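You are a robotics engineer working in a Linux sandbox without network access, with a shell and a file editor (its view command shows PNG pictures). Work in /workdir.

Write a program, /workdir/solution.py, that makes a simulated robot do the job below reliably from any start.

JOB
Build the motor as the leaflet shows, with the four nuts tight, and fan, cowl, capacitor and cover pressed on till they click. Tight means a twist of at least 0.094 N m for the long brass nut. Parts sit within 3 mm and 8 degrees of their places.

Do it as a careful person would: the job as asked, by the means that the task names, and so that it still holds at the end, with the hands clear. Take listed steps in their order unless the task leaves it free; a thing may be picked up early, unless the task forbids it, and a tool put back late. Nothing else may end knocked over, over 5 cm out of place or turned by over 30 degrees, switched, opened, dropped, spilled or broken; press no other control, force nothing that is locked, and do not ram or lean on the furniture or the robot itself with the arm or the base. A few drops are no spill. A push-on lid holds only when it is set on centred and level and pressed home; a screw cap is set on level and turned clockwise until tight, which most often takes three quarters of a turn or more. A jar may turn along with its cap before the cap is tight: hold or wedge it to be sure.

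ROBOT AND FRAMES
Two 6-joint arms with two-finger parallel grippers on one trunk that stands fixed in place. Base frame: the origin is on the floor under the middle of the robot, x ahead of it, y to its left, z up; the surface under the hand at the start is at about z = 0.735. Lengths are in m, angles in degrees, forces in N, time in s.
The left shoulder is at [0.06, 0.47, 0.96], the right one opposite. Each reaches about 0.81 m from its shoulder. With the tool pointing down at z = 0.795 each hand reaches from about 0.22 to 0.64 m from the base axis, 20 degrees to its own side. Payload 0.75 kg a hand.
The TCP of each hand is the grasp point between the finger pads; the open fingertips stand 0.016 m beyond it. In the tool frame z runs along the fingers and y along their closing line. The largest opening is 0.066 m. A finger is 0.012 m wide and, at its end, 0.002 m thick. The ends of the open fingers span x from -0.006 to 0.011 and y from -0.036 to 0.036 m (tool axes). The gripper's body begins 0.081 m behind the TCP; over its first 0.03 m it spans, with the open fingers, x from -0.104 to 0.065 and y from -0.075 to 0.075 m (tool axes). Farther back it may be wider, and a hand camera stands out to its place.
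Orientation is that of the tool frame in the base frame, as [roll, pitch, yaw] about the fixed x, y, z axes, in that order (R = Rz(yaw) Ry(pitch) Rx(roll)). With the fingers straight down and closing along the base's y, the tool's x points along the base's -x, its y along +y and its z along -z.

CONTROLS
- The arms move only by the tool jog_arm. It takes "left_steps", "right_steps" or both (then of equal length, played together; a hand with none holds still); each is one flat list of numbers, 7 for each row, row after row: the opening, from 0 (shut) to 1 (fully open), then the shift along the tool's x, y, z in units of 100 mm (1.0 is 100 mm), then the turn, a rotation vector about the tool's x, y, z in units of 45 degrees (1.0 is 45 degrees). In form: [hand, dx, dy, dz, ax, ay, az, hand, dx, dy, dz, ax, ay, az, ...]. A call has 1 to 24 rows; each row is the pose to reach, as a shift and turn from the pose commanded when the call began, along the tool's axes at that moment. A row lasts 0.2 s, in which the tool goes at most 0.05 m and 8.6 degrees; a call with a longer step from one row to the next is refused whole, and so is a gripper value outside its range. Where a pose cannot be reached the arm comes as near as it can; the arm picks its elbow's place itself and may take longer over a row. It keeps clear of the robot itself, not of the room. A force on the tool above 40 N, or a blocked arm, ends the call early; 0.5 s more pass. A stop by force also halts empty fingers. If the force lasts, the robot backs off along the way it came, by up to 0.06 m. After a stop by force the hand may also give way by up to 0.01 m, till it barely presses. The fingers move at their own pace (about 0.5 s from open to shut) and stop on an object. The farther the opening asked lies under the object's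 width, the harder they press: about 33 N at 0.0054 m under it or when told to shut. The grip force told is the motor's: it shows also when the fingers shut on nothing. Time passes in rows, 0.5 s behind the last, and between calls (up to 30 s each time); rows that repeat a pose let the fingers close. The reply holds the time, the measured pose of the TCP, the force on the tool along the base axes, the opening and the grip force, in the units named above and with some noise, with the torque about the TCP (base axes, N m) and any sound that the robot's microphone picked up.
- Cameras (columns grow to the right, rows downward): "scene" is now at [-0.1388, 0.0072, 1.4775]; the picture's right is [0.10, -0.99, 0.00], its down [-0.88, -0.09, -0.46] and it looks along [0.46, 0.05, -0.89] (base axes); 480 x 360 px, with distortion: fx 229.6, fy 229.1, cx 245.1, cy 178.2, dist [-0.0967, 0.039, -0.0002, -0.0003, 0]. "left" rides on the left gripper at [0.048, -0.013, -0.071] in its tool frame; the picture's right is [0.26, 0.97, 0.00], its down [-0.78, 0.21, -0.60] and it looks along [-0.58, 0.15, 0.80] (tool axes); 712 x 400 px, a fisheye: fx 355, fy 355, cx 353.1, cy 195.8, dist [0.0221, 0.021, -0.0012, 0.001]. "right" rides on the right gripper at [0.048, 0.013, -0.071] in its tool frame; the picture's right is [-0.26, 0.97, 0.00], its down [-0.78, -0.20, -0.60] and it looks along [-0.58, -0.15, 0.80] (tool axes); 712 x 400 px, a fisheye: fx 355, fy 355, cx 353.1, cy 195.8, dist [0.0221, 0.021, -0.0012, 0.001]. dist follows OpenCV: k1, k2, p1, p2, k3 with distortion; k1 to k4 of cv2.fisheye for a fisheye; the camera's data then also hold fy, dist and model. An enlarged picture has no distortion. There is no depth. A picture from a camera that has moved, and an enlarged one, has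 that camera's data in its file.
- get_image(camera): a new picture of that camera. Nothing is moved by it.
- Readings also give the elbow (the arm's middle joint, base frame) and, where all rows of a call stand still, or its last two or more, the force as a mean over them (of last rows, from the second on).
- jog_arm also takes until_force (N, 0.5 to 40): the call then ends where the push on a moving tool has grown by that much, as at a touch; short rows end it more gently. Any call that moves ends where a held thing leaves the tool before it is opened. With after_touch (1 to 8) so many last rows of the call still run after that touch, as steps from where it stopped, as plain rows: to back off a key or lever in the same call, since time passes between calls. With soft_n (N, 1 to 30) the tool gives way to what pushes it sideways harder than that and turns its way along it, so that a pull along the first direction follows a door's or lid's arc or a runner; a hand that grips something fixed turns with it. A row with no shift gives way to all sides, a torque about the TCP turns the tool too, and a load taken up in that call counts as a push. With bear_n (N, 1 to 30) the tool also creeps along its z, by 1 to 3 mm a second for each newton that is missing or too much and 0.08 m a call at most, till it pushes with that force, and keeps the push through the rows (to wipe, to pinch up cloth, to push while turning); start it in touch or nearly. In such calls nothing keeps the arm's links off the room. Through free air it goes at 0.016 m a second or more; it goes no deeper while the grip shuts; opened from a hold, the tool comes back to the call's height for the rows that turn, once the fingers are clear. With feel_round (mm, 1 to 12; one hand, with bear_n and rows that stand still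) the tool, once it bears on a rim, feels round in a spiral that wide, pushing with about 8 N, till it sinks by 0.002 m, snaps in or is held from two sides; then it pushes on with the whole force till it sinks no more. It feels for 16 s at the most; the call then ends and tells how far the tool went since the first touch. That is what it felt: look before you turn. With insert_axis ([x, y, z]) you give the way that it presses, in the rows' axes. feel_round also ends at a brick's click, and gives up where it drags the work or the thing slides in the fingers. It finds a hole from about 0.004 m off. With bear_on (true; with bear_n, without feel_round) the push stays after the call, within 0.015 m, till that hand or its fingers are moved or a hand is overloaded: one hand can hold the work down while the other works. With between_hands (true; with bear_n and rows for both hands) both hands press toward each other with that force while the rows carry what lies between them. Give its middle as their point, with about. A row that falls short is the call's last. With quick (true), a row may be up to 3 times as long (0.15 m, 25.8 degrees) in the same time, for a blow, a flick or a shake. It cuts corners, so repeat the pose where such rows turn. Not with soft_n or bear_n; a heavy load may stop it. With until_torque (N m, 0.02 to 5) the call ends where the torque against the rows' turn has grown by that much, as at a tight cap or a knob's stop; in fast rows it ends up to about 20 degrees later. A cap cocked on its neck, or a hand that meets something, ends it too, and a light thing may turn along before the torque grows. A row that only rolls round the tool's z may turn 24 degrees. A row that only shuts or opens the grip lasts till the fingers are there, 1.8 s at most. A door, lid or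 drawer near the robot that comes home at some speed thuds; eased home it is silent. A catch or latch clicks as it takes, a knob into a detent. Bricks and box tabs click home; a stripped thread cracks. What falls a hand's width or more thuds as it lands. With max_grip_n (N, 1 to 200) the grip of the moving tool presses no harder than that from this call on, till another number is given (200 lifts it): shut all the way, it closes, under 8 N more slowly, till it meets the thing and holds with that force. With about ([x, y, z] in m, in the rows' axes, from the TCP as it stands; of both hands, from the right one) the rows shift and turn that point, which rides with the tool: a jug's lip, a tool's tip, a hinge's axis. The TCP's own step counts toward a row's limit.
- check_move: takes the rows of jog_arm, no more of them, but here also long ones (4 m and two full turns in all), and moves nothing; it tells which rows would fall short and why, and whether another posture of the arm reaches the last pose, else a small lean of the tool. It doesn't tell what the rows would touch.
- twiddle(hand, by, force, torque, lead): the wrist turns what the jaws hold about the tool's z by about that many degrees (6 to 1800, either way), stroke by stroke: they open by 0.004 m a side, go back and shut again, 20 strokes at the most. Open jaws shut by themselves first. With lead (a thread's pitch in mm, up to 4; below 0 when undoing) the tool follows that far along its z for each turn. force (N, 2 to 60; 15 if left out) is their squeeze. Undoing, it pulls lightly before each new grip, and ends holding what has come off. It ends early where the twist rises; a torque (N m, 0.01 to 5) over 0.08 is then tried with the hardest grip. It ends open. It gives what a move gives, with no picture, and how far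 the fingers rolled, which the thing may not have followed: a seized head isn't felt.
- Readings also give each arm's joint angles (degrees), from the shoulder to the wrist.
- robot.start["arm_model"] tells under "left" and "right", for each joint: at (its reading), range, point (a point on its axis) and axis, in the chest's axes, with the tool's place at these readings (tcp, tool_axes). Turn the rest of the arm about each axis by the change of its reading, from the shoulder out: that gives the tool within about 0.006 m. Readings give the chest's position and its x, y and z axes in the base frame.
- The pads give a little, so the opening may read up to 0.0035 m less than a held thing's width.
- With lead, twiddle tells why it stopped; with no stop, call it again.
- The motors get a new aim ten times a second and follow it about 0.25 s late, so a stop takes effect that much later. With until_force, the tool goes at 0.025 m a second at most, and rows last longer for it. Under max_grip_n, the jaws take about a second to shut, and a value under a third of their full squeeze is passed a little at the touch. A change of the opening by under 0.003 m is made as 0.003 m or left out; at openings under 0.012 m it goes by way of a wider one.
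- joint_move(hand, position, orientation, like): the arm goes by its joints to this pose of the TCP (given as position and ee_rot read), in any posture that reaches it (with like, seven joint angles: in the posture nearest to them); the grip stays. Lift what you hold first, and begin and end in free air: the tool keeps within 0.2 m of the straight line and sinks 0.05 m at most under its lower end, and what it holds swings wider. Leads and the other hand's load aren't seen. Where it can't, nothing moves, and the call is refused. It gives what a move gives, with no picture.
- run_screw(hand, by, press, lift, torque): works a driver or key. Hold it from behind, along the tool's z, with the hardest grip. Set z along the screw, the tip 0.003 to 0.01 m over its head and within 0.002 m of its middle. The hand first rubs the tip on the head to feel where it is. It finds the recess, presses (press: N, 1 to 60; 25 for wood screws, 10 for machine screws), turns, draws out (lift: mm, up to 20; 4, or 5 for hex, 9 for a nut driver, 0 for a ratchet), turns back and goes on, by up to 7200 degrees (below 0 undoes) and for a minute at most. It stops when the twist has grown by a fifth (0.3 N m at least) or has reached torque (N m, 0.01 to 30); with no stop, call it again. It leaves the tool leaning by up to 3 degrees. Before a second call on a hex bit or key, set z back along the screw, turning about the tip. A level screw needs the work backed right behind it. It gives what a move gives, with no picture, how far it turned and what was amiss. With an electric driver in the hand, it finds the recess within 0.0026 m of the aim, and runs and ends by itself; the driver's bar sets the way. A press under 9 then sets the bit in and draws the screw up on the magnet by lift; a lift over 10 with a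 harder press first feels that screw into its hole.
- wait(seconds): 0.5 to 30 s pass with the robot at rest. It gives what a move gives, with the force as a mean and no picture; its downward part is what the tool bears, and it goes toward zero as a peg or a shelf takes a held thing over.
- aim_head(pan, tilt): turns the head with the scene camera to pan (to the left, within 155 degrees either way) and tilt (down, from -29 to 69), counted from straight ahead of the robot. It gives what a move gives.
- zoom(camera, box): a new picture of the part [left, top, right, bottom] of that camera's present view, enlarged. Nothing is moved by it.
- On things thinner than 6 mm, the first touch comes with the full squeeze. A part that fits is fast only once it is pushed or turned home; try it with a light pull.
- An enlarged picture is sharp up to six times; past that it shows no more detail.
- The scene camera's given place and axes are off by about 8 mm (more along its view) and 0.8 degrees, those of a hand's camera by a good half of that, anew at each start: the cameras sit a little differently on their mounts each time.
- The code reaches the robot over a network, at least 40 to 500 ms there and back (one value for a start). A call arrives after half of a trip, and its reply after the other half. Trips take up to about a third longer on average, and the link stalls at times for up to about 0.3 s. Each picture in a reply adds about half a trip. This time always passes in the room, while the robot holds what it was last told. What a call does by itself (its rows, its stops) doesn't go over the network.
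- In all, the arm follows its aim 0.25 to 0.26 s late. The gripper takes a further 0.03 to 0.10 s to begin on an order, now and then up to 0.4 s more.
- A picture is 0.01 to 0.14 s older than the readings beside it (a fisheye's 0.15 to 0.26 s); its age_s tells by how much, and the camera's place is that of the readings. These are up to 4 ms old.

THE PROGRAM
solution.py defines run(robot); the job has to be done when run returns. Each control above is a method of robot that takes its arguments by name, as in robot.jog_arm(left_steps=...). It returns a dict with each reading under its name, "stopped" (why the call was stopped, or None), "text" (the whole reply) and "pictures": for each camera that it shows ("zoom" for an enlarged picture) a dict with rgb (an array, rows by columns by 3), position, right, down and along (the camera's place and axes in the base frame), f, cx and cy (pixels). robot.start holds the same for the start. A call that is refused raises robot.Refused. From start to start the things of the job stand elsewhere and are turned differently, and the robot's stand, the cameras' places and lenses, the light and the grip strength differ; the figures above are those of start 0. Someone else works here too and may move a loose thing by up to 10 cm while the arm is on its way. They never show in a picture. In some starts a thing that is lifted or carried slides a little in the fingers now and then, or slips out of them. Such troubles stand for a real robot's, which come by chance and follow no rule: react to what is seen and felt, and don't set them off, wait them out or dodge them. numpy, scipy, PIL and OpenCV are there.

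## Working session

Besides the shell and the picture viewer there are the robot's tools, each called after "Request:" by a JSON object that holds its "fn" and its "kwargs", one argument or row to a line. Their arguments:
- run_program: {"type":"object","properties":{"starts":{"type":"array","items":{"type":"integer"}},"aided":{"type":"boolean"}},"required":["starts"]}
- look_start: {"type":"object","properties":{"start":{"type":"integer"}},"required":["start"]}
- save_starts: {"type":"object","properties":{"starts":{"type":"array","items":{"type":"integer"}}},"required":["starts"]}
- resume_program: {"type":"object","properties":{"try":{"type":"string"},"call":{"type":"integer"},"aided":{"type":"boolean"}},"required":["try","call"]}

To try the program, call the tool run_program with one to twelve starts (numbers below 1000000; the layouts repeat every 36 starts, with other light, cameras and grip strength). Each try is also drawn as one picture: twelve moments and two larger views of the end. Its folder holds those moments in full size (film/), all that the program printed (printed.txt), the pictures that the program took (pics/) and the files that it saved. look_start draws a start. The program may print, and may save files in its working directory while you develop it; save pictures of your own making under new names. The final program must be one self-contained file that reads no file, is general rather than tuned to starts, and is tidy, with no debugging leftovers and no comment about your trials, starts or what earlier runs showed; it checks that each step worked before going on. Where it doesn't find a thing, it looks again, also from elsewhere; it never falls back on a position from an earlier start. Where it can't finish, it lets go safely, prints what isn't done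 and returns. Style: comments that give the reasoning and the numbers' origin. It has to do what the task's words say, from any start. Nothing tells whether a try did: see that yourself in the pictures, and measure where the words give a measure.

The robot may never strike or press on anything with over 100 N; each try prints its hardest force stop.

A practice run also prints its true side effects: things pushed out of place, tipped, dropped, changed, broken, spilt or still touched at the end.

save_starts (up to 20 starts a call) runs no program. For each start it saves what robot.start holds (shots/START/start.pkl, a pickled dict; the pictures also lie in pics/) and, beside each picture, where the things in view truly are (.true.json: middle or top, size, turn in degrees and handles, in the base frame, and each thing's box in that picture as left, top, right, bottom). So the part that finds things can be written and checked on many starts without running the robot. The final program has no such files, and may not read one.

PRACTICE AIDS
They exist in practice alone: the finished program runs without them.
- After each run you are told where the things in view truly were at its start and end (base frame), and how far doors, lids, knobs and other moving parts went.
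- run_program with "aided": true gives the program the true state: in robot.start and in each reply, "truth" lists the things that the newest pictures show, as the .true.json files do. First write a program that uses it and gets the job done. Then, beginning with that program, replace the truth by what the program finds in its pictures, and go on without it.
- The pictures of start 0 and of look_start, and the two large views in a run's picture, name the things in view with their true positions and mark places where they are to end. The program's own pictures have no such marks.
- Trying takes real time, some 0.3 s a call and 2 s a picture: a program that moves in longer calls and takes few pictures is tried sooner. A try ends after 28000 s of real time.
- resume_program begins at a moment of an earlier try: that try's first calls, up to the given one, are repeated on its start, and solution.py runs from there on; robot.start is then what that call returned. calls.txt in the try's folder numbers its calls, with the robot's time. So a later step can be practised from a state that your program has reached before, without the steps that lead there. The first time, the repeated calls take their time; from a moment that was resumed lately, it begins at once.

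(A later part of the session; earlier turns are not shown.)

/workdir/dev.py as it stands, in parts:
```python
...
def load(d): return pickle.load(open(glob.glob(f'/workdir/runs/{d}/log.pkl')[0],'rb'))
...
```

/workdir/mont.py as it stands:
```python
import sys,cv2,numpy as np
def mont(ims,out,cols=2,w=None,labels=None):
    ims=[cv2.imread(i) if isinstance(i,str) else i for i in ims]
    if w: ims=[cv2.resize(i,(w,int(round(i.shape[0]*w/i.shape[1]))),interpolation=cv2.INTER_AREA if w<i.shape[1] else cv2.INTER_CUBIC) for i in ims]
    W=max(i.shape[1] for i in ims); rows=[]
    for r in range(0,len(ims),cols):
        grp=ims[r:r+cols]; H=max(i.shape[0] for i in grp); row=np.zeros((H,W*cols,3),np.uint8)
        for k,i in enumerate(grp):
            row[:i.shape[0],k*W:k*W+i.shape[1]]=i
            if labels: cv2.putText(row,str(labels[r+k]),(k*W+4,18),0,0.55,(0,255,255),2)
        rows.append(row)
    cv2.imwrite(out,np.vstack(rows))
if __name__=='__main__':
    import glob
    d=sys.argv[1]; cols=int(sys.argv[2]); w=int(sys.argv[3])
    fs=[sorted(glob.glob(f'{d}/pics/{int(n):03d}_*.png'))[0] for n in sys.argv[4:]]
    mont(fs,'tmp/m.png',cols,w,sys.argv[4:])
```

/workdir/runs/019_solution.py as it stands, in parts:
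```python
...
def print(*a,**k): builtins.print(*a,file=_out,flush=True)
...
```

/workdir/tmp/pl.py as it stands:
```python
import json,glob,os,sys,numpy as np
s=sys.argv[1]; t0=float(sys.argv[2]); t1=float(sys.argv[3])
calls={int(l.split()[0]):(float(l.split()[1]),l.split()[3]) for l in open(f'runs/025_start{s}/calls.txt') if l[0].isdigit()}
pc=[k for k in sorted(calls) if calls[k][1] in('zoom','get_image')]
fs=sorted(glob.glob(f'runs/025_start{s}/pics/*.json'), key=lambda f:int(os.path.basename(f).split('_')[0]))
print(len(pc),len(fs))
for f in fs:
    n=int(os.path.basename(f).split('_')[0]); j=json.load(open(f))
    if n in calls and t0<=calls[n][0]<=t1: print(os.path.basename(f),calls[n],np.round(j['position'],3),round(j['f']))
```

```bash
cd /workdir; ls runs/025_start51/pics | grep png | tail -75 | tr '\n' ' ' | cut -c1-1200; echo; python3 tmp/pl.py 51 405 640 | grep -v "1.491" | awk '{print $1,$4,$5,$6,$7,$8,$9}'; python3 tmp/pl.py 54 617 800 | grep -v "1.491" | awk '{print $1,$4,$5,$6,$7,$8,$9}' | head -30;  python3 tmp/pl.py 52 2520 2700 | grep -v "1.491" | awk '{print $1,$4,$5,$6,$7,$8,$9}' | head -30
```

```text
250_zoom.png 252_zoom.png 254_zoom.png 257_zoom.png 259_zoom.png 261_zoom.png 262_zoom.png 263_zoom.png 264_zoom.png 265_zoom.png 266_zoom.png 267_zoom.png 268_zoom.png 271_zoom.png 273_zoom.png 275_zoom.png 276_zoom.png 277_zoom.png 278_zoom.png 279_zoom.png 280_zoom.png 281_zoom.png 282_zoom.png 284_zoom.png 287_zoom.png 290_zoom.png 292_zoom.png 297_zoom.png 299_zoom.png 300_zoom.png 301_zoom.png 302_zoom.png 303_zoom.png 304_zoom.png 305_zoom.png 306_zoom.png 309_zoom.png 311_zoom.png 314_zoom.png 316_zoom.png 319_zoom.png 321_zoom.png 322_zoom.png 323_zoom.png 324_zoom.png 325_zoom.png 326_zoom.png 327_zoom.png 328_zoom.png 330_zoom.png 332_zoom.png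 337_zoom.png 339_zoom.png 340_zoom.png 341_zoom.png 342_zoom.png 343_zoom.png 344_zoom.png 345_zoom.png 346_zoom.png 348_zoom.png 351_zoom.png 353_zoom.png 354_zoom.png 355_zoom.png 356_zoom.png 357_zoom.png 358_zoom.png 359_zoom.png 360_zoom.png 362_zoom.png 364_zoom.png 368_zoom.png 370_zoom.png 374_zoom.png 

152      
247_zoom.json [0.309 0.278 0.992] 820  
250_zoom.json [0.248 0.208 1.005] 665  
252_zoom.json [0.28 0.279 1.021] 676  
254_zoom.json [0.269 0.293 1.027] 495  
257_zoom.json [0.216 0.073 1.001] 1005  
259_zoom.json [0.386 0.115 0.901] 490  
271_zoom.json [0.465 0.342 1.003] 1009  
273_zoom.json [0.387 0.115 0.9 ] 491 
284_zoom.json [0.217 0.072 0.999] 1012  
287_zoom.json [0.266 0.177 1.026] 483  
290_zoom.json [0.467 0.344 1.004] 1011  
292_zoom.json [0.388 0.114 0.901] 489  
297_zoom.json [0.316 0.066 0.926] 513  
309_zoom.json [0.204 0.071 0.998] 1014  
311_zoom.json [0.092 0.058 0.98 ] 818 
314_zoom.json [0.432 0.257 1.004] 654  
316_zoom.json [0.404 0.36 1.007] 470  
319_zoom.json [0.385 0.116 0.901] 489  
330_zoom.json [0.216 0.072 1.001] 1016  
332_zoom.json [0.384 0.115 0.901] 486  
217      
327_zoom.json [0.238 0.027 0.875] 568  
334_zoom.json [0.245 0.039 0.859] 511  
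353_zoom.json [ 0.271 -0.119 0.877] 952 
356_zoom.json [0.527 0.143 0.866] 699  
358_zoom.json [0.447 0.171 1.021] 494  
361_zoom.json [ 0.439 -0.17 1.018] 495 
365_zoom.json [0.303 0.2 1.022] 483  
368_zoom.json [ 0.559 -0.277 0.883] 553 
375      
1374_zoom.json [ 0.44 -0.092 0.981] 791 
1375_zoom.json [0.509 0.15 1.026] 1556  
1378_zoom.json [ 0.439 -0.093 1.01 ] 565
1396_zoom.json [ 0.524 -0.201 0.896] 1276 
1419_zoom.json [ 0.576 -0.195 0.87 ] 795
1421_zoom.json [ 0.575 -0.195 0.869] 991 
```

```bash
cd /workdir; python3 mont.py runs/025_start51 3 420 222 247 257 259 271 273 297 319 374; cp tmp/m.png tmp/m51.png; python3 mont.py runs/025_start54 3 420 327 334 353 356 358 361 365 368 302; cp tmp/m.png tmp/m54.png; ls runs/025_start52/pics | grep png | tail -50 | tr '\n' ' '; python3 mont.py runs/025_start75 3 420 266 273 283 301 303 306; cp tmp/m.png tmp/m75.png;  python3 tmp/pl.py 75 519 800 | grep -v "1.491" | awk '{print $1,$4,$5,$6,$7,$8,$9}' | head -30
```

```text
635_zoom.png 638_zoom.png 639_zoom.png 640_zoom.png 673_zoom.png 674_zoom.png 675_zoom.png 701_zoom.png 702_zoom.png 703_zoom.png 711_zoom.png 712_zoom.png 713_zoom.png 755_zoom.png 756_zoom.png 757_zoom.png 768_zoom.png 769_zoom.png 770_zoom.png 778_zoom.png 781_zoom.png 782_zoom.png 830_zoom.png 831_zoom.png 832_zoom.png 839_zoom.png 840_zoom.png 841_zoom.png 850_zoom.png 857_zoom.png 860_zoom.png 862_zoom.png 863_zoom.png 873_zoom.png 874_zoom.png 880_zoom.png 881_zoom.png 884_zoom.png 888_zoom.png 889_zoom.png 918_zoom.png 919_zoom.png 920_zoom.png 946_zoom.png 947_zoom.png 948_zoom.png 955_zoom.png 956_zoom.png 957_zoom.png 999_zoom.png 212      
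306_zoom.json [0.268 0.396 0.913] 687  
309_zoom.json [ 0.428 -0.097 0.986] 498 
312_zoom.json [0.471 0.291 1.023] 484  
316_zoom.json [ 0.317 -0.09 1.003] 496 
319_zoom.json [0.272 0.275 1.02 ] 470 
322_zoom.json [ 0.444 -0.268 1.004] 494 
326_zoom.json [0.43 0.416 1.023] 494  
329_zoom.json [ 0.276 -0.285 1.005] 495 
332_zoom.json [0.303 0.345 1.022] 477  
345_zoom.json [0.295 0.012 0.858] 901  
349_zoom.json [0.362 0.487 0.864] 898  
351_zoom.json [0.332 0.557 0.865] 917  
354_zoom.json [ 0.52 -0.176 0.962] 496 
358_zoom.json [0.453 0.143 1.023] 479  
361_zoom.json [0.209 0.028 0.978] 468  
364_zoom.json [0.259 0.162 1.021] 476  
368_zoom.json [ 0.458 -0.16 1.002] 481 
371_zoom.json [0.498 0.572 1. ] 466 
374_zoom.json [ 0.268 -0.178 1.002] 479 
377_zoom.json [0.324 0.57 0.999] 470  
389_zoom.json [0.441 0.226 0.912] 916  
391_zoom.json [0.219 0.296 0.888] 693  
393_zoom.json [0.274 0.316 0.901] 678  
396_zoom.json [ 0.349 -0.007 0.957] 484 
400_zoom.json [0.52 0.392 0.973] 469  
404_zoom.json [ 0.433 -0.102 0.985] 481 
408_zoom.json [0.426 0.372 0.971] 470  
```

View /workdir/tmp/m51.png

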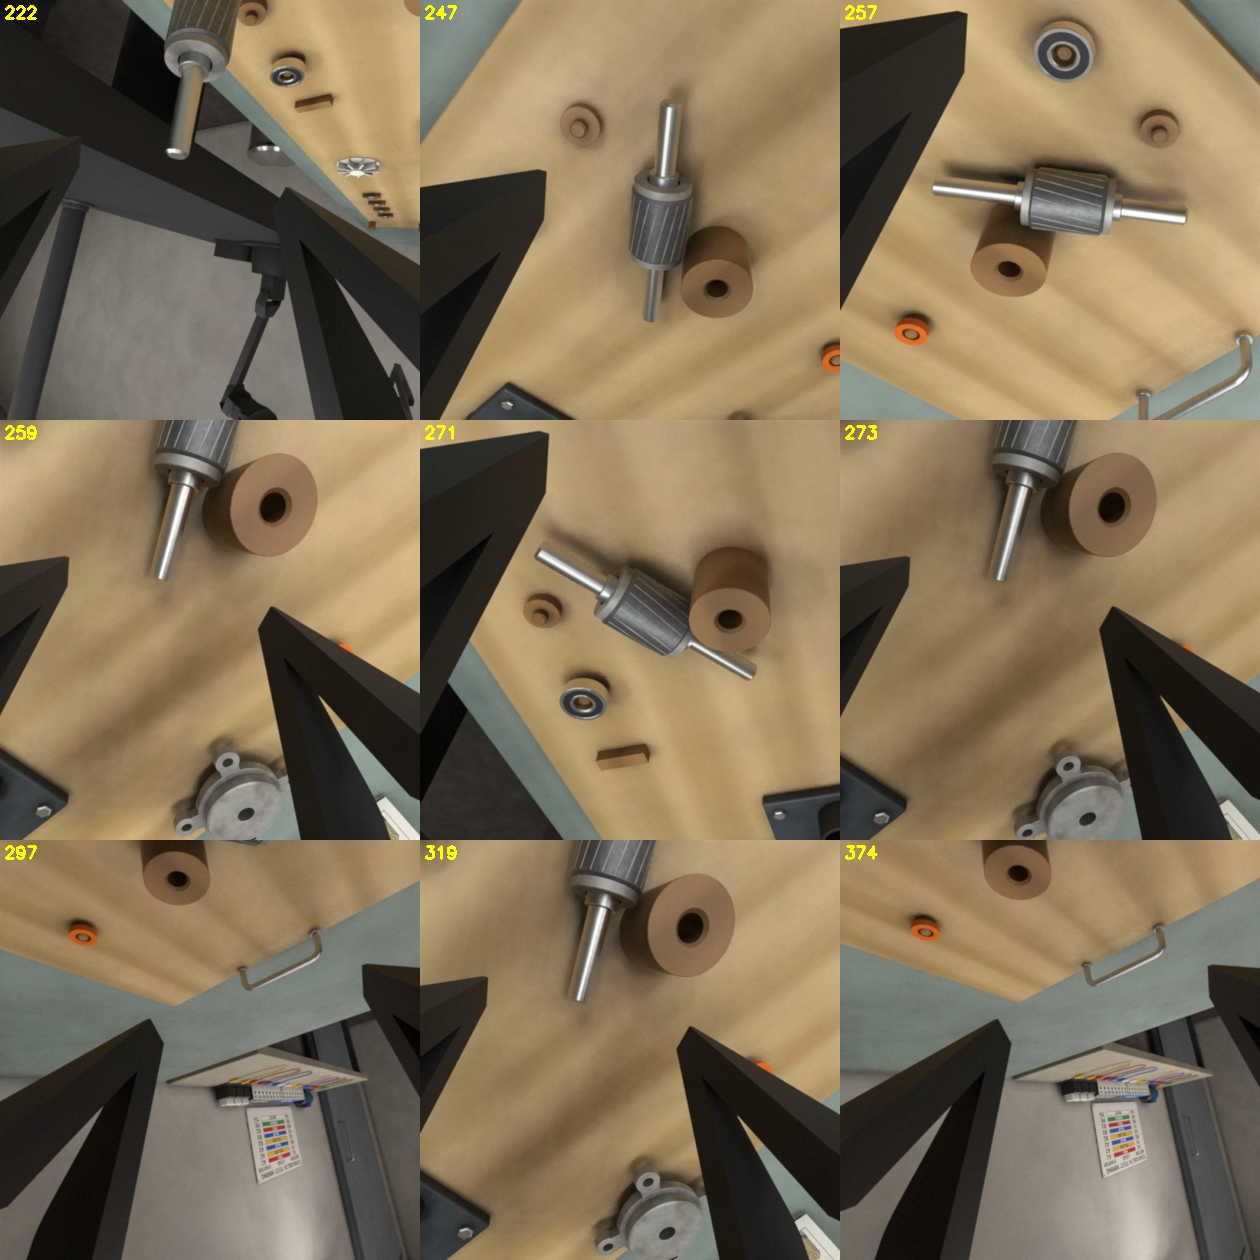

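View /workdir/tmp/m54.png

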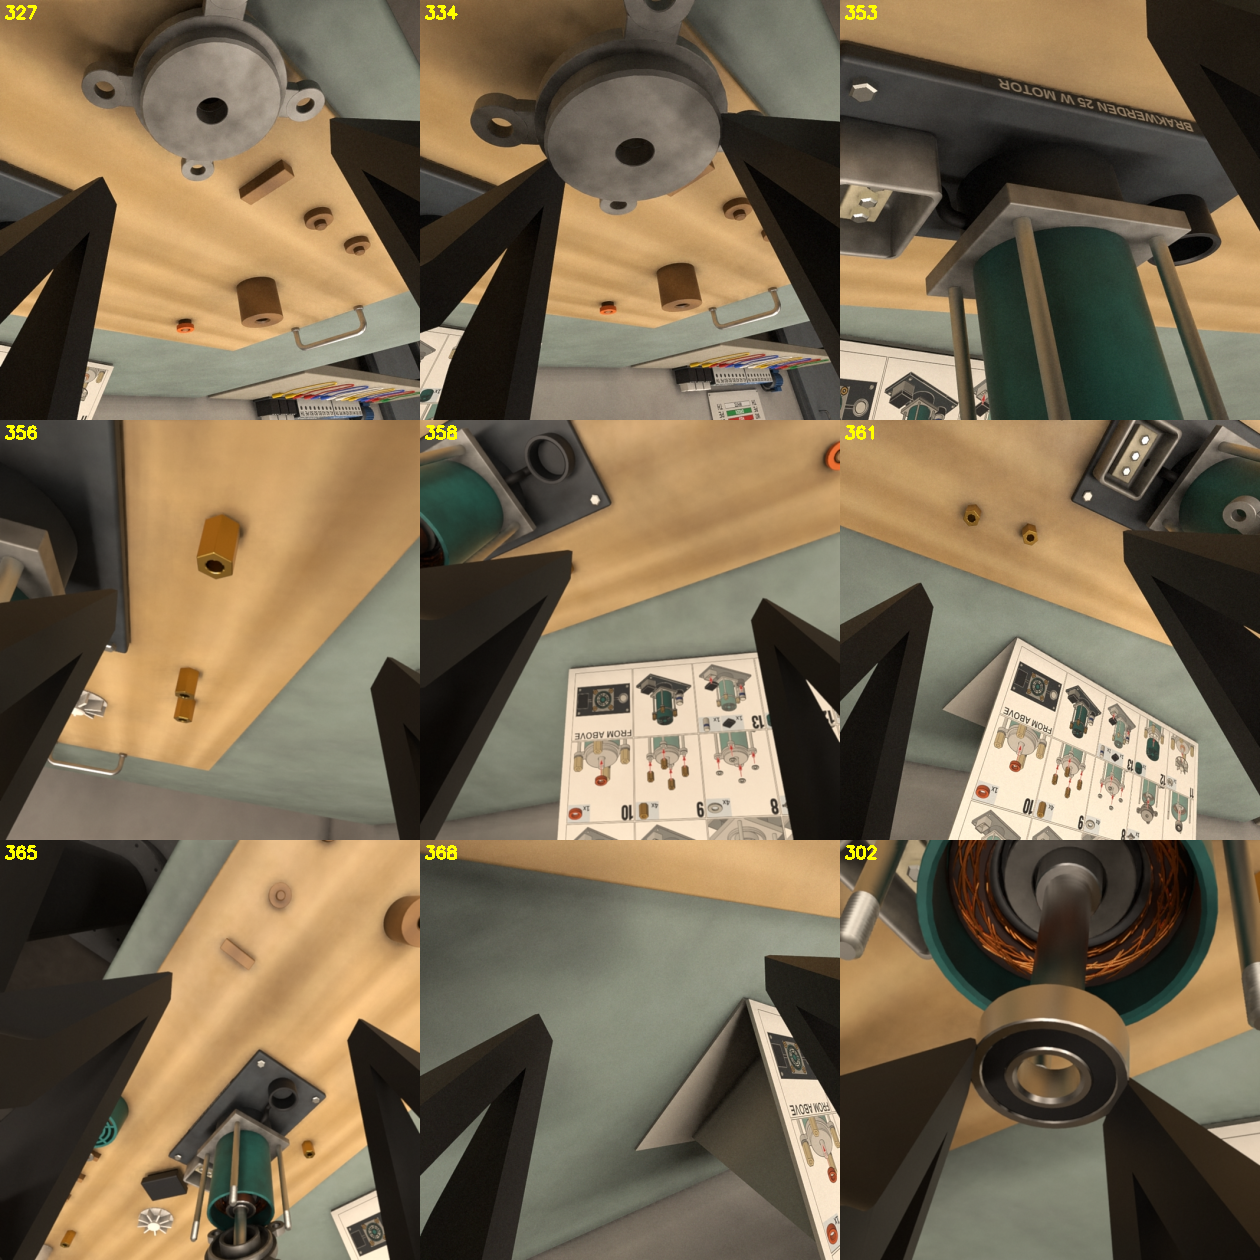

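```bash
cd /workdir; python3 - <<'E'
import json,glob,os,numpy as np
fs=sorted(glob.glob('runs/025_start52/pics/*.json'), key=lambda f:int(os.path.basename(f).split('_')[0]))
for f in fs[-100:-55]:
    j=json.load(open(f))
    if j['position'][2]<1.4: print(os.path.basename(f),np.round(j['position'],3),np.round(j['along'],2),round(j['f']))
E
python3 mont.py runs/025_start44 5 300 437 438 443 444 451 452 454 455 457 458 465 466 469 470 472 473 477 478 483 491; cp tmp/m.png tmp/m44a.png; python3 mont.py runs/025_start44 5 300 495 496 503 504 506 507 509 510 512 513 514 515 522 523 524 529 530 ; cp tmp/m.png tmp/m44b.png; python3 tmp/pl.py 44 856 1100 | grep -v "1.491" | awk '{print $1,$4,$5,$6,$7,$8,$9}' | head -40
```

```text
1265_zoom.json [ 0.544 -0.219  0.989] [-0.1   0.97 -0.23] 1946
1269_zoom.json [0.43  0.006 0.936] [ 0.71 -0.67 -0.21] 794
1270_zoom.json [ 0.544 -0.218  0.99 ] [-0.1   0.97 -0.23] 1862
1279_zoom.json [0.431 0.006 0.941] [ 0.71 -0.67 -0.2 ] 911
1280_zoom.json [ 0.544 -0.218  0.99 ] [-0.1   0.97 -0.23] 1779
1286_zoom.json [ 0.327 -0.162  0.859] [ 0.2   0.8  -0.57] 811
1293_zoom.json [ 0.33  -0.147  0.848] [ 0.16  0.8  -0.57] 749
1296_zoom.json [ 0.442 -0.093  0.991] [ 0.67  0.48 -0.56] 498
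1298_zoom.json [ 0.442 -0.092  0.991] [ 0.67  0.48 -0.56] 753
1299_zoom.json [0.514 0.206 0.995] [ 0.07 -0.9  -0.44] 1977
1303_zoom.json [ 0.442 -0.09   0.963] [ 0.67  0.48 -0.56] 755
1304_zoom.json [0.514 0.205 0.995] [ 0.07 -0.9  -0.43] 2012
1307_zoom.json [ 0.442 -0.09   0.988] [ 0.67  0.48 -0.57] 759
1308_zoom.json [0.514 0.205 0.994] [ 0.07 -0.9  -0.43] 1963
1315_zoom.json [ 0.442 -0.091  0.966] [ 0.66  0.49 -0.57] 761
1316_zoom.json [0.515 0.204 0.994] [ 0.07 -0.9  -0.43] 2020
1322_zoom.json [ 0.442 -0.092  0.979] [ 0.65  0.49 -0.58] 927
1323_zoom.json [0.515 0.204 0.994] [ 0.07 -0.9  -0.43] 2025
1326_zoom.json [ 0.439 -0.092  0.992] [ 0.7   0.51 -0.49] 500
1343_zoom.json [ 0.372 -0.357  0.877] [ 0.48 -0.69 -0.55] 733
1352_zoom.json [ 0.388 -0.487  0.866] [ 0.42  0.71 -0.57] 664
1355_zoom.json [ 0.439 -0.092  1.011] [ 0.66  0.48 -0.57] 567
1358_zoom.json [ 0.439 -0.092  1.01 ] [ 0.66  0.48 -0.57] 664
1359_zoom.json [0.509 0.152 1.026] [ 0.06 -0.97 -0.21] 1466
1363_zoom.json [ 0.44  -0.092  0.986] [ 0.66  0.48 -0.57] 659
1364_zoom.json [0.509 0.151 1.026] [ 0.06 -0.98 -0.21] 1470
1374_zoom.json [ 0.44  -0.092  0.981] [ 0.66  0.48 -0.57] 791
1375_zoom.json [0.509 0.15  1.026] [ 0.06 -0.98 -0.21] 1556
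1378_zoom.json [ 0.439 -0.093  1.01 ] [ 0.7   0.51 -0.49] 565
1396_zoom.json [ 0.524 -0.201  0.896] [ 0.63  0.53 -0.57] 1276
1419_zoom.json [ 0.576 -0.195  0.87 ] [ 0.5   0.78 -0.38] 795
1421_zoom.json [ 0.575 -0.195  0.869] [ 0.5   0.77 -0.39] 991
241      
530_zoom.json [0.345 0.139 1.132] 2048  
534_zoom.json [ 0.488 -0.111 0.927] 792 
535_zoom.json [0.345 0.138 1.133] 2035  
537_zoom.json [ 0.488 -0.111 0.923] 795 
538_zoom.json [0.344 0.138 1.133] 2017  
542_zoom.json [ 0.488 -0.111 0.944] 942 
543_zoom.json [0.344 0.138 1.133] 2010  
547_zoom.json [ 0.417 -0.067 0.979] 468 
562_zoom.json [ 0.416 -0.068 0.961] 968 
563_zoom.json [0.378 0.196 0.972] 2015  
576_zoom.json [0.559 0.275 0.848] 669  
580_zoom.json [ 0.267 -0.247 0.886] 645 
582_zoom.json [ 0.258 -0.289 0.888] 660 
584_zoom.json [ 0.25 -0.33 0.888] 655 
586_zoom.json [ 0.24 -0.37 0.887] 658 
589_zoom.json [0.27 0.401 1.028] 482  
591_zoom.json [0.424 0.342 1.029] 496  
593_zoom.json [0.31 0.209 1.03 ] 481 
595_zoom.json [0.433 0.16 1.031] 494  
598_zoom.json [ 0.299 -0.203 1.03 ] 482
602_zoom.json [0.57 0.271 0.867] 681  
605_zoom.json [ 0.427 -0.146 1.03 ] 497
607_zoom.json [ 0.305 -0.424 1.029] 482 
609_zoom.json [ 0.433 -0.379 1.029] 484 
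620_zoom.json [0.556 0.143 0.82 ] 682 
623_zoom.json [ 0.244 -0.114 0.902] 638 
626_zoom.json [ 0.246 -0.155 0.906] 662 
628_zoom.json [ 0.25 -0.199 0.905] 654 
630_zoom.json [ 0.258 -0.239 0.906] 659 
633_zoom.json [0.246 0.225 1.007] 469  
635_zoom.json [0.468 0.251 1.033] 483  
637_zoom.json [0.21 0.062 1.01 ] 470 
639_zoom.json [0.425 0.108 1.031] 496  
```

View /workdir/tmp/m44b.png

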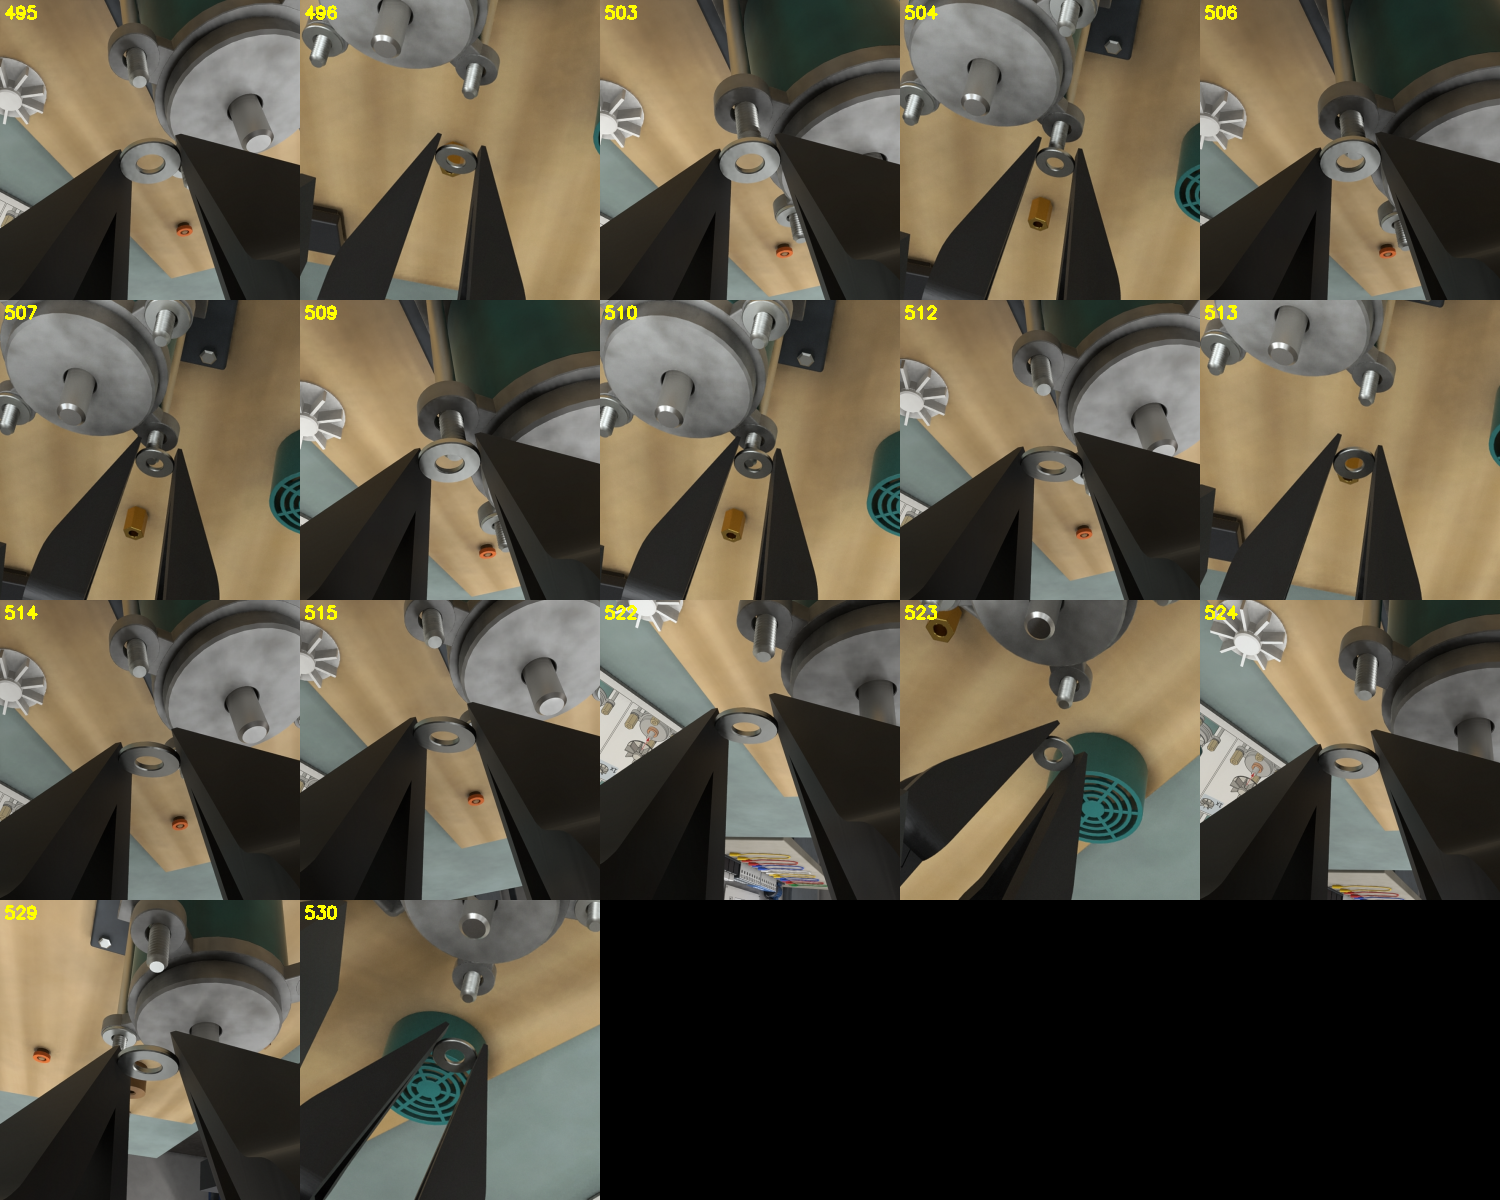

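```bash
cd /workdir; python3 mont.py runs/025_start44 5 300 534 535 537 538 542 543 547 562 563 576 595 605 620 637 639; cp tmp/m.png tmp/m44b.png; python3 mont.py runs/025_start52 3 420 1396 1419 1421 $(ls runs/025_start52/pics | grep png | sed 's/_.*//' | sort -n | awk '$1>1421' | sed -n '9,11p'); cp tmp/m.png tmp/m52.png; ls runs/025_start52/pics | grep png | sed 's/_.*//' | sort -n | awk '$1>1421' | tr '\n' ' '
```

```text
1439 1440 1441 1442 1443 1444 1445 1446 1448 1452 1466 1467 1468 1469 1470 1471 1472 1473 1475 1477 1492 1493 1494 1495 1496 1497 1498 1499 1501 1505 1519 1520 1521 1522 1523 1524 1525 1526 1528 1530 1545 1546 1547 1548 1549 1550 1551 1552 1554 1558 1572 1573 1574 1575 1576 1577 1578 1579 1581 1583 
```

View /workdir/tmp/m44b.png

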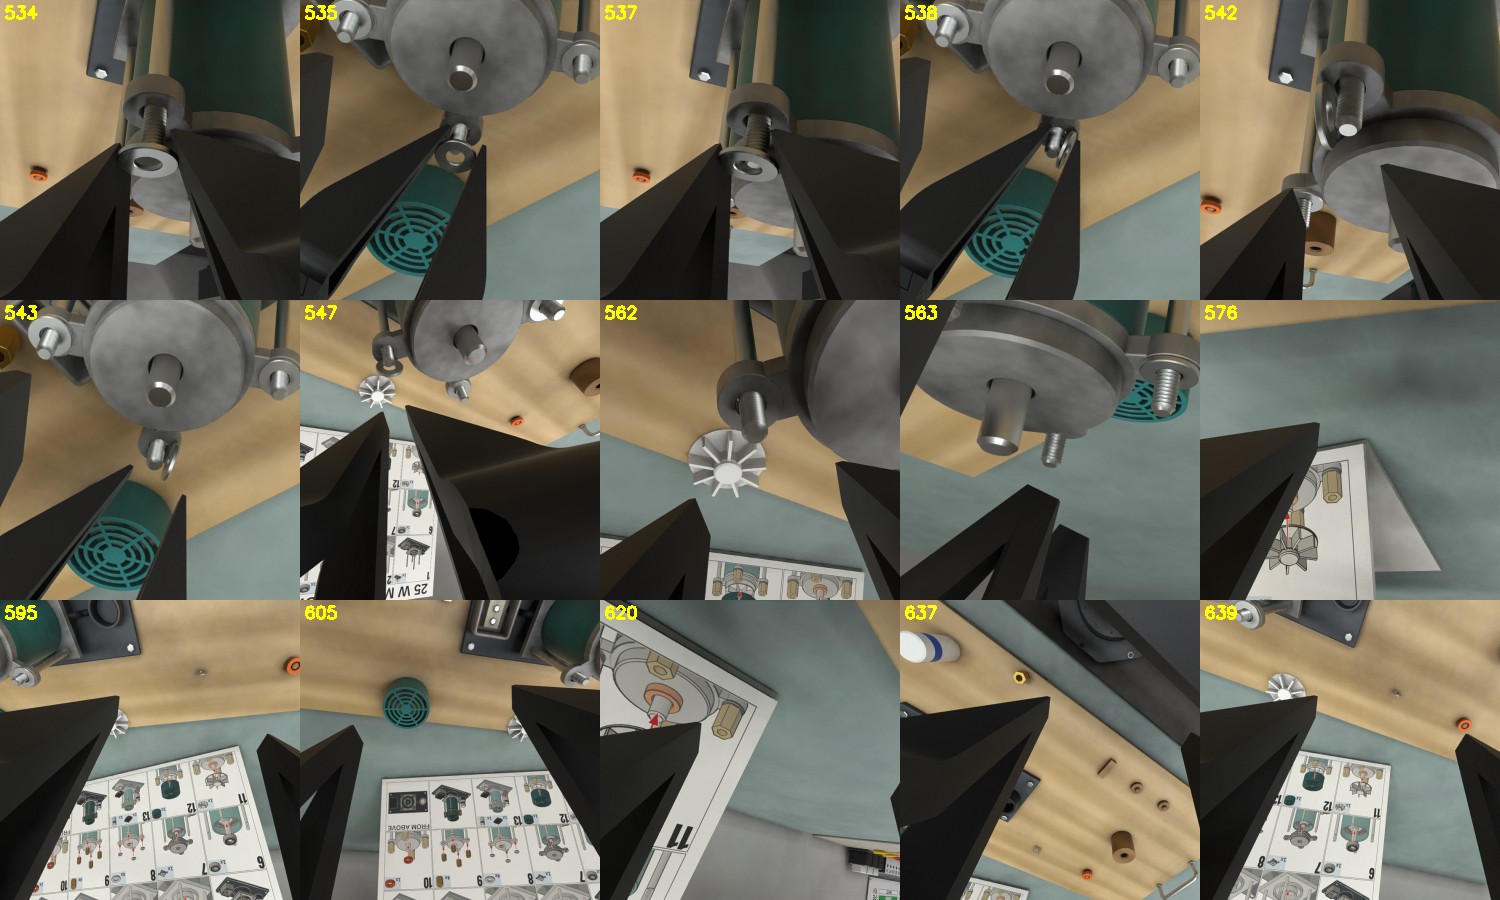

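View /workdir/tmp/m52.png

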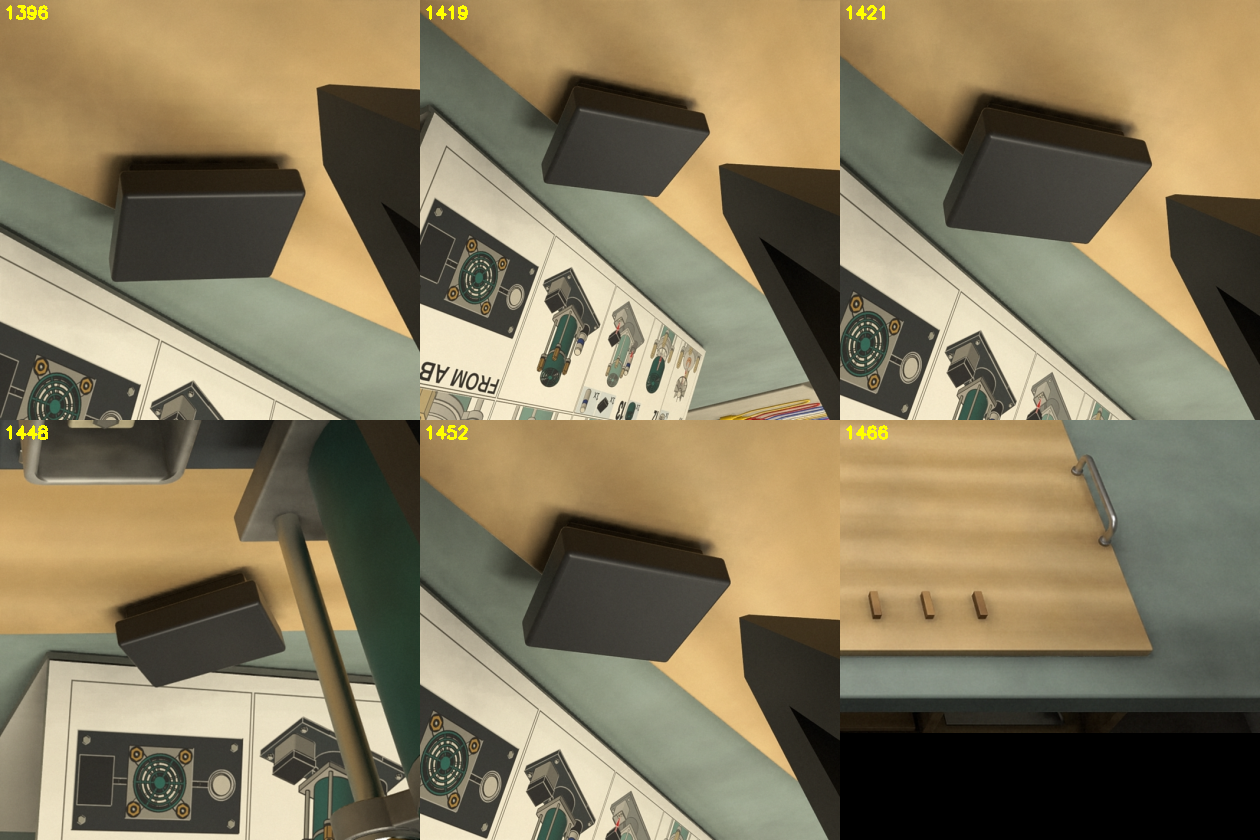

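```bash
cd /workdir; python3 - <<'E'
import cv2,numpy as np
ims=[]
for n,(x,y) in ((595,(201,72)),(637,(136,250)),(639,(197,92))):
    im=cv2.imread(f'runs/025_start44/pics/{n}_zoom.png'); print(im.shape); k=im.shape[0]/300
    c=im[int(y*k)-40:int(y*k)+40,int(x*k)-40:int(x*k)+40]; ims.append(cv2.resize(c,(400,400),interpolation=cv2.INTER_CUBIC))
cv2.imwrite('tmp/m.png',np.hstack(ims))
E
grep -n "in the" runs/025_start{50,78,68}/printed.txt; cat runs/025_start{50,78,68,73,79,53,55}/printed.txt | grep -v fitted; cat exp13.py; cat build.py; cat dev.py | head -60
```

```text
(712, 712, 3)
(712, 712, 3)
(712, 712, 3)
runs/025_start50/printed.txt:10: 2194 s: something is in the left hand's way
runs/025_start78/printed.txt:2:  247 s: the bearing has shifted in the fingers
runs/025_start78/printed.txt:3:  276 s: something is in the left hand's way
runs/025_start78/printed.txt:13: 2841 s: the fan has shifted in the fingers
runs/025_start68/printed.txt:12: 2432 s: something is in the right hand's way
  331 s: the rotor has slipped out of the fingers
  686 s: the washer has slipped out of the fingers
 2194 s: something is in the left hand's way
  247 s: the bearing has shifted in the fingers
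  276 s: something is in the left hand's way
  329 s: the fingers missed the bearing
 2841 s: the fan has shifted in the fingers
 2283 s: the fan is not where it was
 2432 s: something is in the right hand's way
 2034 s: the nut has shifted in the fingers
 2076 s: the nut has shifted in the fingers
 1472 s: the nut has shifted in the fingers
 2196 s: the fan has shifted in the fingers
class Stop(BaseException): pass
def main(robot):
    call=Link.call
    def capped(self,control,**k):
        if self.readings['time_s']>1150: raise Stop()
        return call(self,control,**k)
    Link.call=capped
    Link.report=lambda self,news: say(f"  t={self.readings['time_s']:.0f} {news}")
    provoke=int(round(robot.start['left_position'][0]*1e4))%2==0
    lower=Fitter.lower
    def twice(self,plan):
        lower(self,plan)
        arm,goal=plan.arm,plan.goal
        if goal.kind is FAN and not hasattr(goal,'once'):
            goal.once=1; self.sight_load(plan)
            say('fan natural: tilt %.1f at'%(tilt_of(plan.part.pose)/DEG),(plan.part.pose[:3,3]-goal.pose(0)[:3,3])/MM,'t=%.0f'%self.link.readings['time_s'])
            if provoke:
                arm.glide(plan.tool(goal.entry+HOVER),6*MM); self.sight_load(plan)
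                off=rot_z(int(round(robot.start['left_position'][1]*1e4))%8*np.pi/4)@[2.4*MM,0,0]
                T=shifted(plan.tool(goal.entry+2.5*MM),off); arm.close_in(T,arm.held[:3,3]); down=self.sink(plan,T,goal.release); arm.bear(plan.grasp.pad,0)
                self.sight_load(plan); say('provoked: down',down,'tilt %.1f at'%(tilt_of(plan.part.pose)/DEG),(plan.part.pose[:3,3]-goal.pose(0)[:3,3])/MM)
    Fitter.lower=twice
    done=[]
    try:
        m=set_up(robot); steps=leaflet(m.bench.base)
        m.persist(lambda attempt: attempt or m.survey())
        for name,goals in steps:
            if name in ('washers','nuts','cowl','cover','capacitor'): continue
            print('=====',name,'t=%.0f call %d'%(m.link.readings['time_s'],len(robot.log))); robot.note('step',name=name)
            for goal in goals: m.persist(lambda attempt: m.put_in(goal,attempt))
            done.append('%s %.0f'%(name.split()[-1][:4],m.link.readings['time_s']))
            robot.save()
    except Stop: say('time cap')
    finally: say(', '.join(done))
"""python3 build.py [exp.py ...] [RUN:checkpoint]: concatenates src modules (+ dev logging, an experiment, a saved state) into solution.py"""
import glob,sys,pickle,re
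t='\n\n\n'.join(open(f).read().strip('\n') for f in sorted(glob.glob('/workdir/src/m[0-9]_*.py')))+'\n'
if len(sys.argv)>1:
    t+='\n\n'+open('/workdir/devlog.py').read()+'\nSTATE=None\n'
    for f in sys.argv[1:]:
        if ':' in f:
            run,name=f.split(':'); d=glob.glob(f'/workdir/runs/{run}*')[-1]; log,notes=pickle.load(open(d+'/log.pkl','rb'))
            i,_,k=[n for n in notes if n[1]=='checkpoint' and n[2]['name']==name][-1]
            L=[l for l in open(d+'/calls.txt') if re.match(r'\s*\d',l)]; off=len(L)-(len(log)-1)
            print(d.split('/')[-1],'log index',i,'time',log[i][2]['time_s'],'->',L[i+off-1][:100].strip())
            t+=f"\nSTATE={k['state']!r}\n"
        elif '=' in f: t+='\n'+f+'\n'
        else: t+='\n\n'+open(f).read()
open('/workdir/solution.py','w').write(t); compile(t,'s','exec'); print(len(t.split('\n')),'lines')
import glob,pickle,json,sys,time
from mont import mont
import os
for f in ([os.environ['SRC']] if 'SRC' in os.environ else sorted(glob.glob('/workdir/src/m[0-9]_*.py'))): exec(compile(open(f).read(),f,'exec'))
np.set_printoptions(precision=2,suppress=True,linewidth=200)
from scipy.optimize import least_squares
def load(d): return pickle.load(open(glob.glob(f'/workdir/runs/{d}/log.pkl')[0],'rb'))
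def jr(side,rep):
    m=1 if side=='right' else -1
    return np.radians(np.array(rep[side+'_joint angles'])[[0,1,3,4,5,6]]*[m,1,1,m,1,m])
def tr(side,rep): return pose(rep[side+'_position'],Rotation.from_euler('xyz',rep[side+'_ee_rot'],degrees=True).as_matrix())
def paint(view,items,s=1,gamma=1.0):
    im=cv2.resize(view.rgb[:,:,::-1],None,fx=s,fy=s,interpolation=cv2.INTER_CUBIC)
    if gamma!=1: im=(255*(im/255.)**gamma).astype(np.uint8)
    cols=[(0,255,0),(0,0,255),(255,255,0),(255,0,255),(0,255,255)]
    for k,(shape,T) in enumerate(items):
        for u,v in view.outline(shape,T)[1]: cv2.circle(im,(int(round(((u+.5)*s-.5)*16)),int(round(((v+.5)*s-.5)*16))),14,cols[k%5],-1,cv2.LINE_AA,4)
    return im
def d6(d): return f"{d[:3]*1000} {np.degrees(d[3:])}"
def bundle(items,make,D,reaches,spread,fixed=(),verbose=True):
    """items: list of dict(view,T,key,arg); poses shared by key; make(D,arg)->Shape. Joint fit of dims and poses."""
    keys=[k for k in D if k not in fixed]; D=dict(D); pk=sorted(set(i['key'] for i in items),key=str); T0={i['key']:i['T'] for i in items}; T=dict(T0)
    for reach in reaches:
        A=[];B=[];W=[];S=[]
        for it in items:
            v=it['view']; X=T[it['key']]; sh=make(D,it.get('arg')); eye=apply(inverse(X),v.camera[:3,3])
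            P0,tg=sh.outline(eye); P=apply(X,P0); uv=v.project(P); ok=~sh.hides(P0,eye,0.1*MM)&v.contains(uv)&~v.blocked(P)
            if ok.sum()<6: continue
            P=P[ok]; uv=uv[ok]; al=unit(v.project(P+1e-4*tg[ok]@X[:3,:3].T)-uv); n=np.c_[al[:,1],-al[:,0]]
            sc=v.pixels_per_metre(P.mean(0)); off,st=v.edges_near(uv,n,max(2,reach*sc))
            pull=np.column_stack([((v.project(P+d)-uv)*n).sum(1)/1e-4 for d in 1e-4*np.eye(3)])/sc
            J=np.zeros((len(P),len(keys)+6*len(pk))); j=len(keys)+6*pk.index(it['key']); J[:,j:j+6]=np.c_[pull,np.cross(P-X[:3,3],pull)]
            for j,k in enumerate(keys):
                J[:,j]=((apply(X,make({**D,k:D[k]+0.01},it.get('arg')).outline(eye)[0])[ok]-P)*pull).sum(1)/0.01/MM
            A.append(J);B.append(off/sc);W.append(np.clip((st-.1)/.4,0,1)*it.get('w',1));S.append(np.full(len(P),max(reach/3,.6/sc)))
        A,B,W,S=map(np.concatenate,(A,B,W,S)); x=np.zeros(A.shape[1])
        K=np.r_[np.full(len(keys),1/(3*MM)**2),np.tile(1/np.square(spread),len(pk))]; x0=np.r_[np.zeros(len(keys)),np.concatenate([difference(T[k],T0[k]) for k in pk])]
        for _ in range(5):
            w=W/(1+((B-A@x)/S)**2)**2/(0.4*MM)**2; H=A.T*w@A+np.diag(K); x=np.linalg.solve(H,A.T@(w*B)-K*x0)
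        for j,k in enumerate(keys): D[k]+=x[j]/MM
        for j,k in enumerate(pk): T[k]=nudged(T[k],x[len(keys)+6*j:][:6])
    sd=np.sqrt(np.diag(np.linalg.inv(H)))/MM
    if verbose: print('med res mm',np.median(np.abs(B-A@x)[W>.5])/MM,{k:f'{D[k]:.2f}~{sd[j]:.2f}' for j,k in enumerate(keys)})
    return D,T
class Pic(dict):
    def __missing__(s,k):
        if k=='rgb': return cv2.imread(s['file'])[:,:,::-1].copy()
        raise KeyError(k)
def load2(d):
    d=glob.glob(f'/workdir/runs/{d}')[-1]; log,notes=pickle.load(open(d+'/log.pkl','rb'))
    fs=[f for f in sorted(glob.glob(d+'/pics/*.png'),key=lambda f:int(f.split('/')[-1].split('_')[0]))]
    n=sum(len(r.get('pictures') or {}) for m,k,r in log[1:]); fs=fs[len(fs)-n:]; i=0
    for m,k,r in log[1:]:
        for c in (r.get('pictures') or {}): r['pictures'][c]=Pic(r['pictures'][c],file=fs[i]); i+=1
    return log,notes
def noted_view(log,note):
    i,tag,k=note; v=View(list(log[i][2]['pictures'].values())[0]); v.camera=k['camera']; v.tool=k.get('tool')
    if 'width' in k: v.blockers=[(hand_solids(k['width']),k['tool'])]
    return v
def state(run,name):
```

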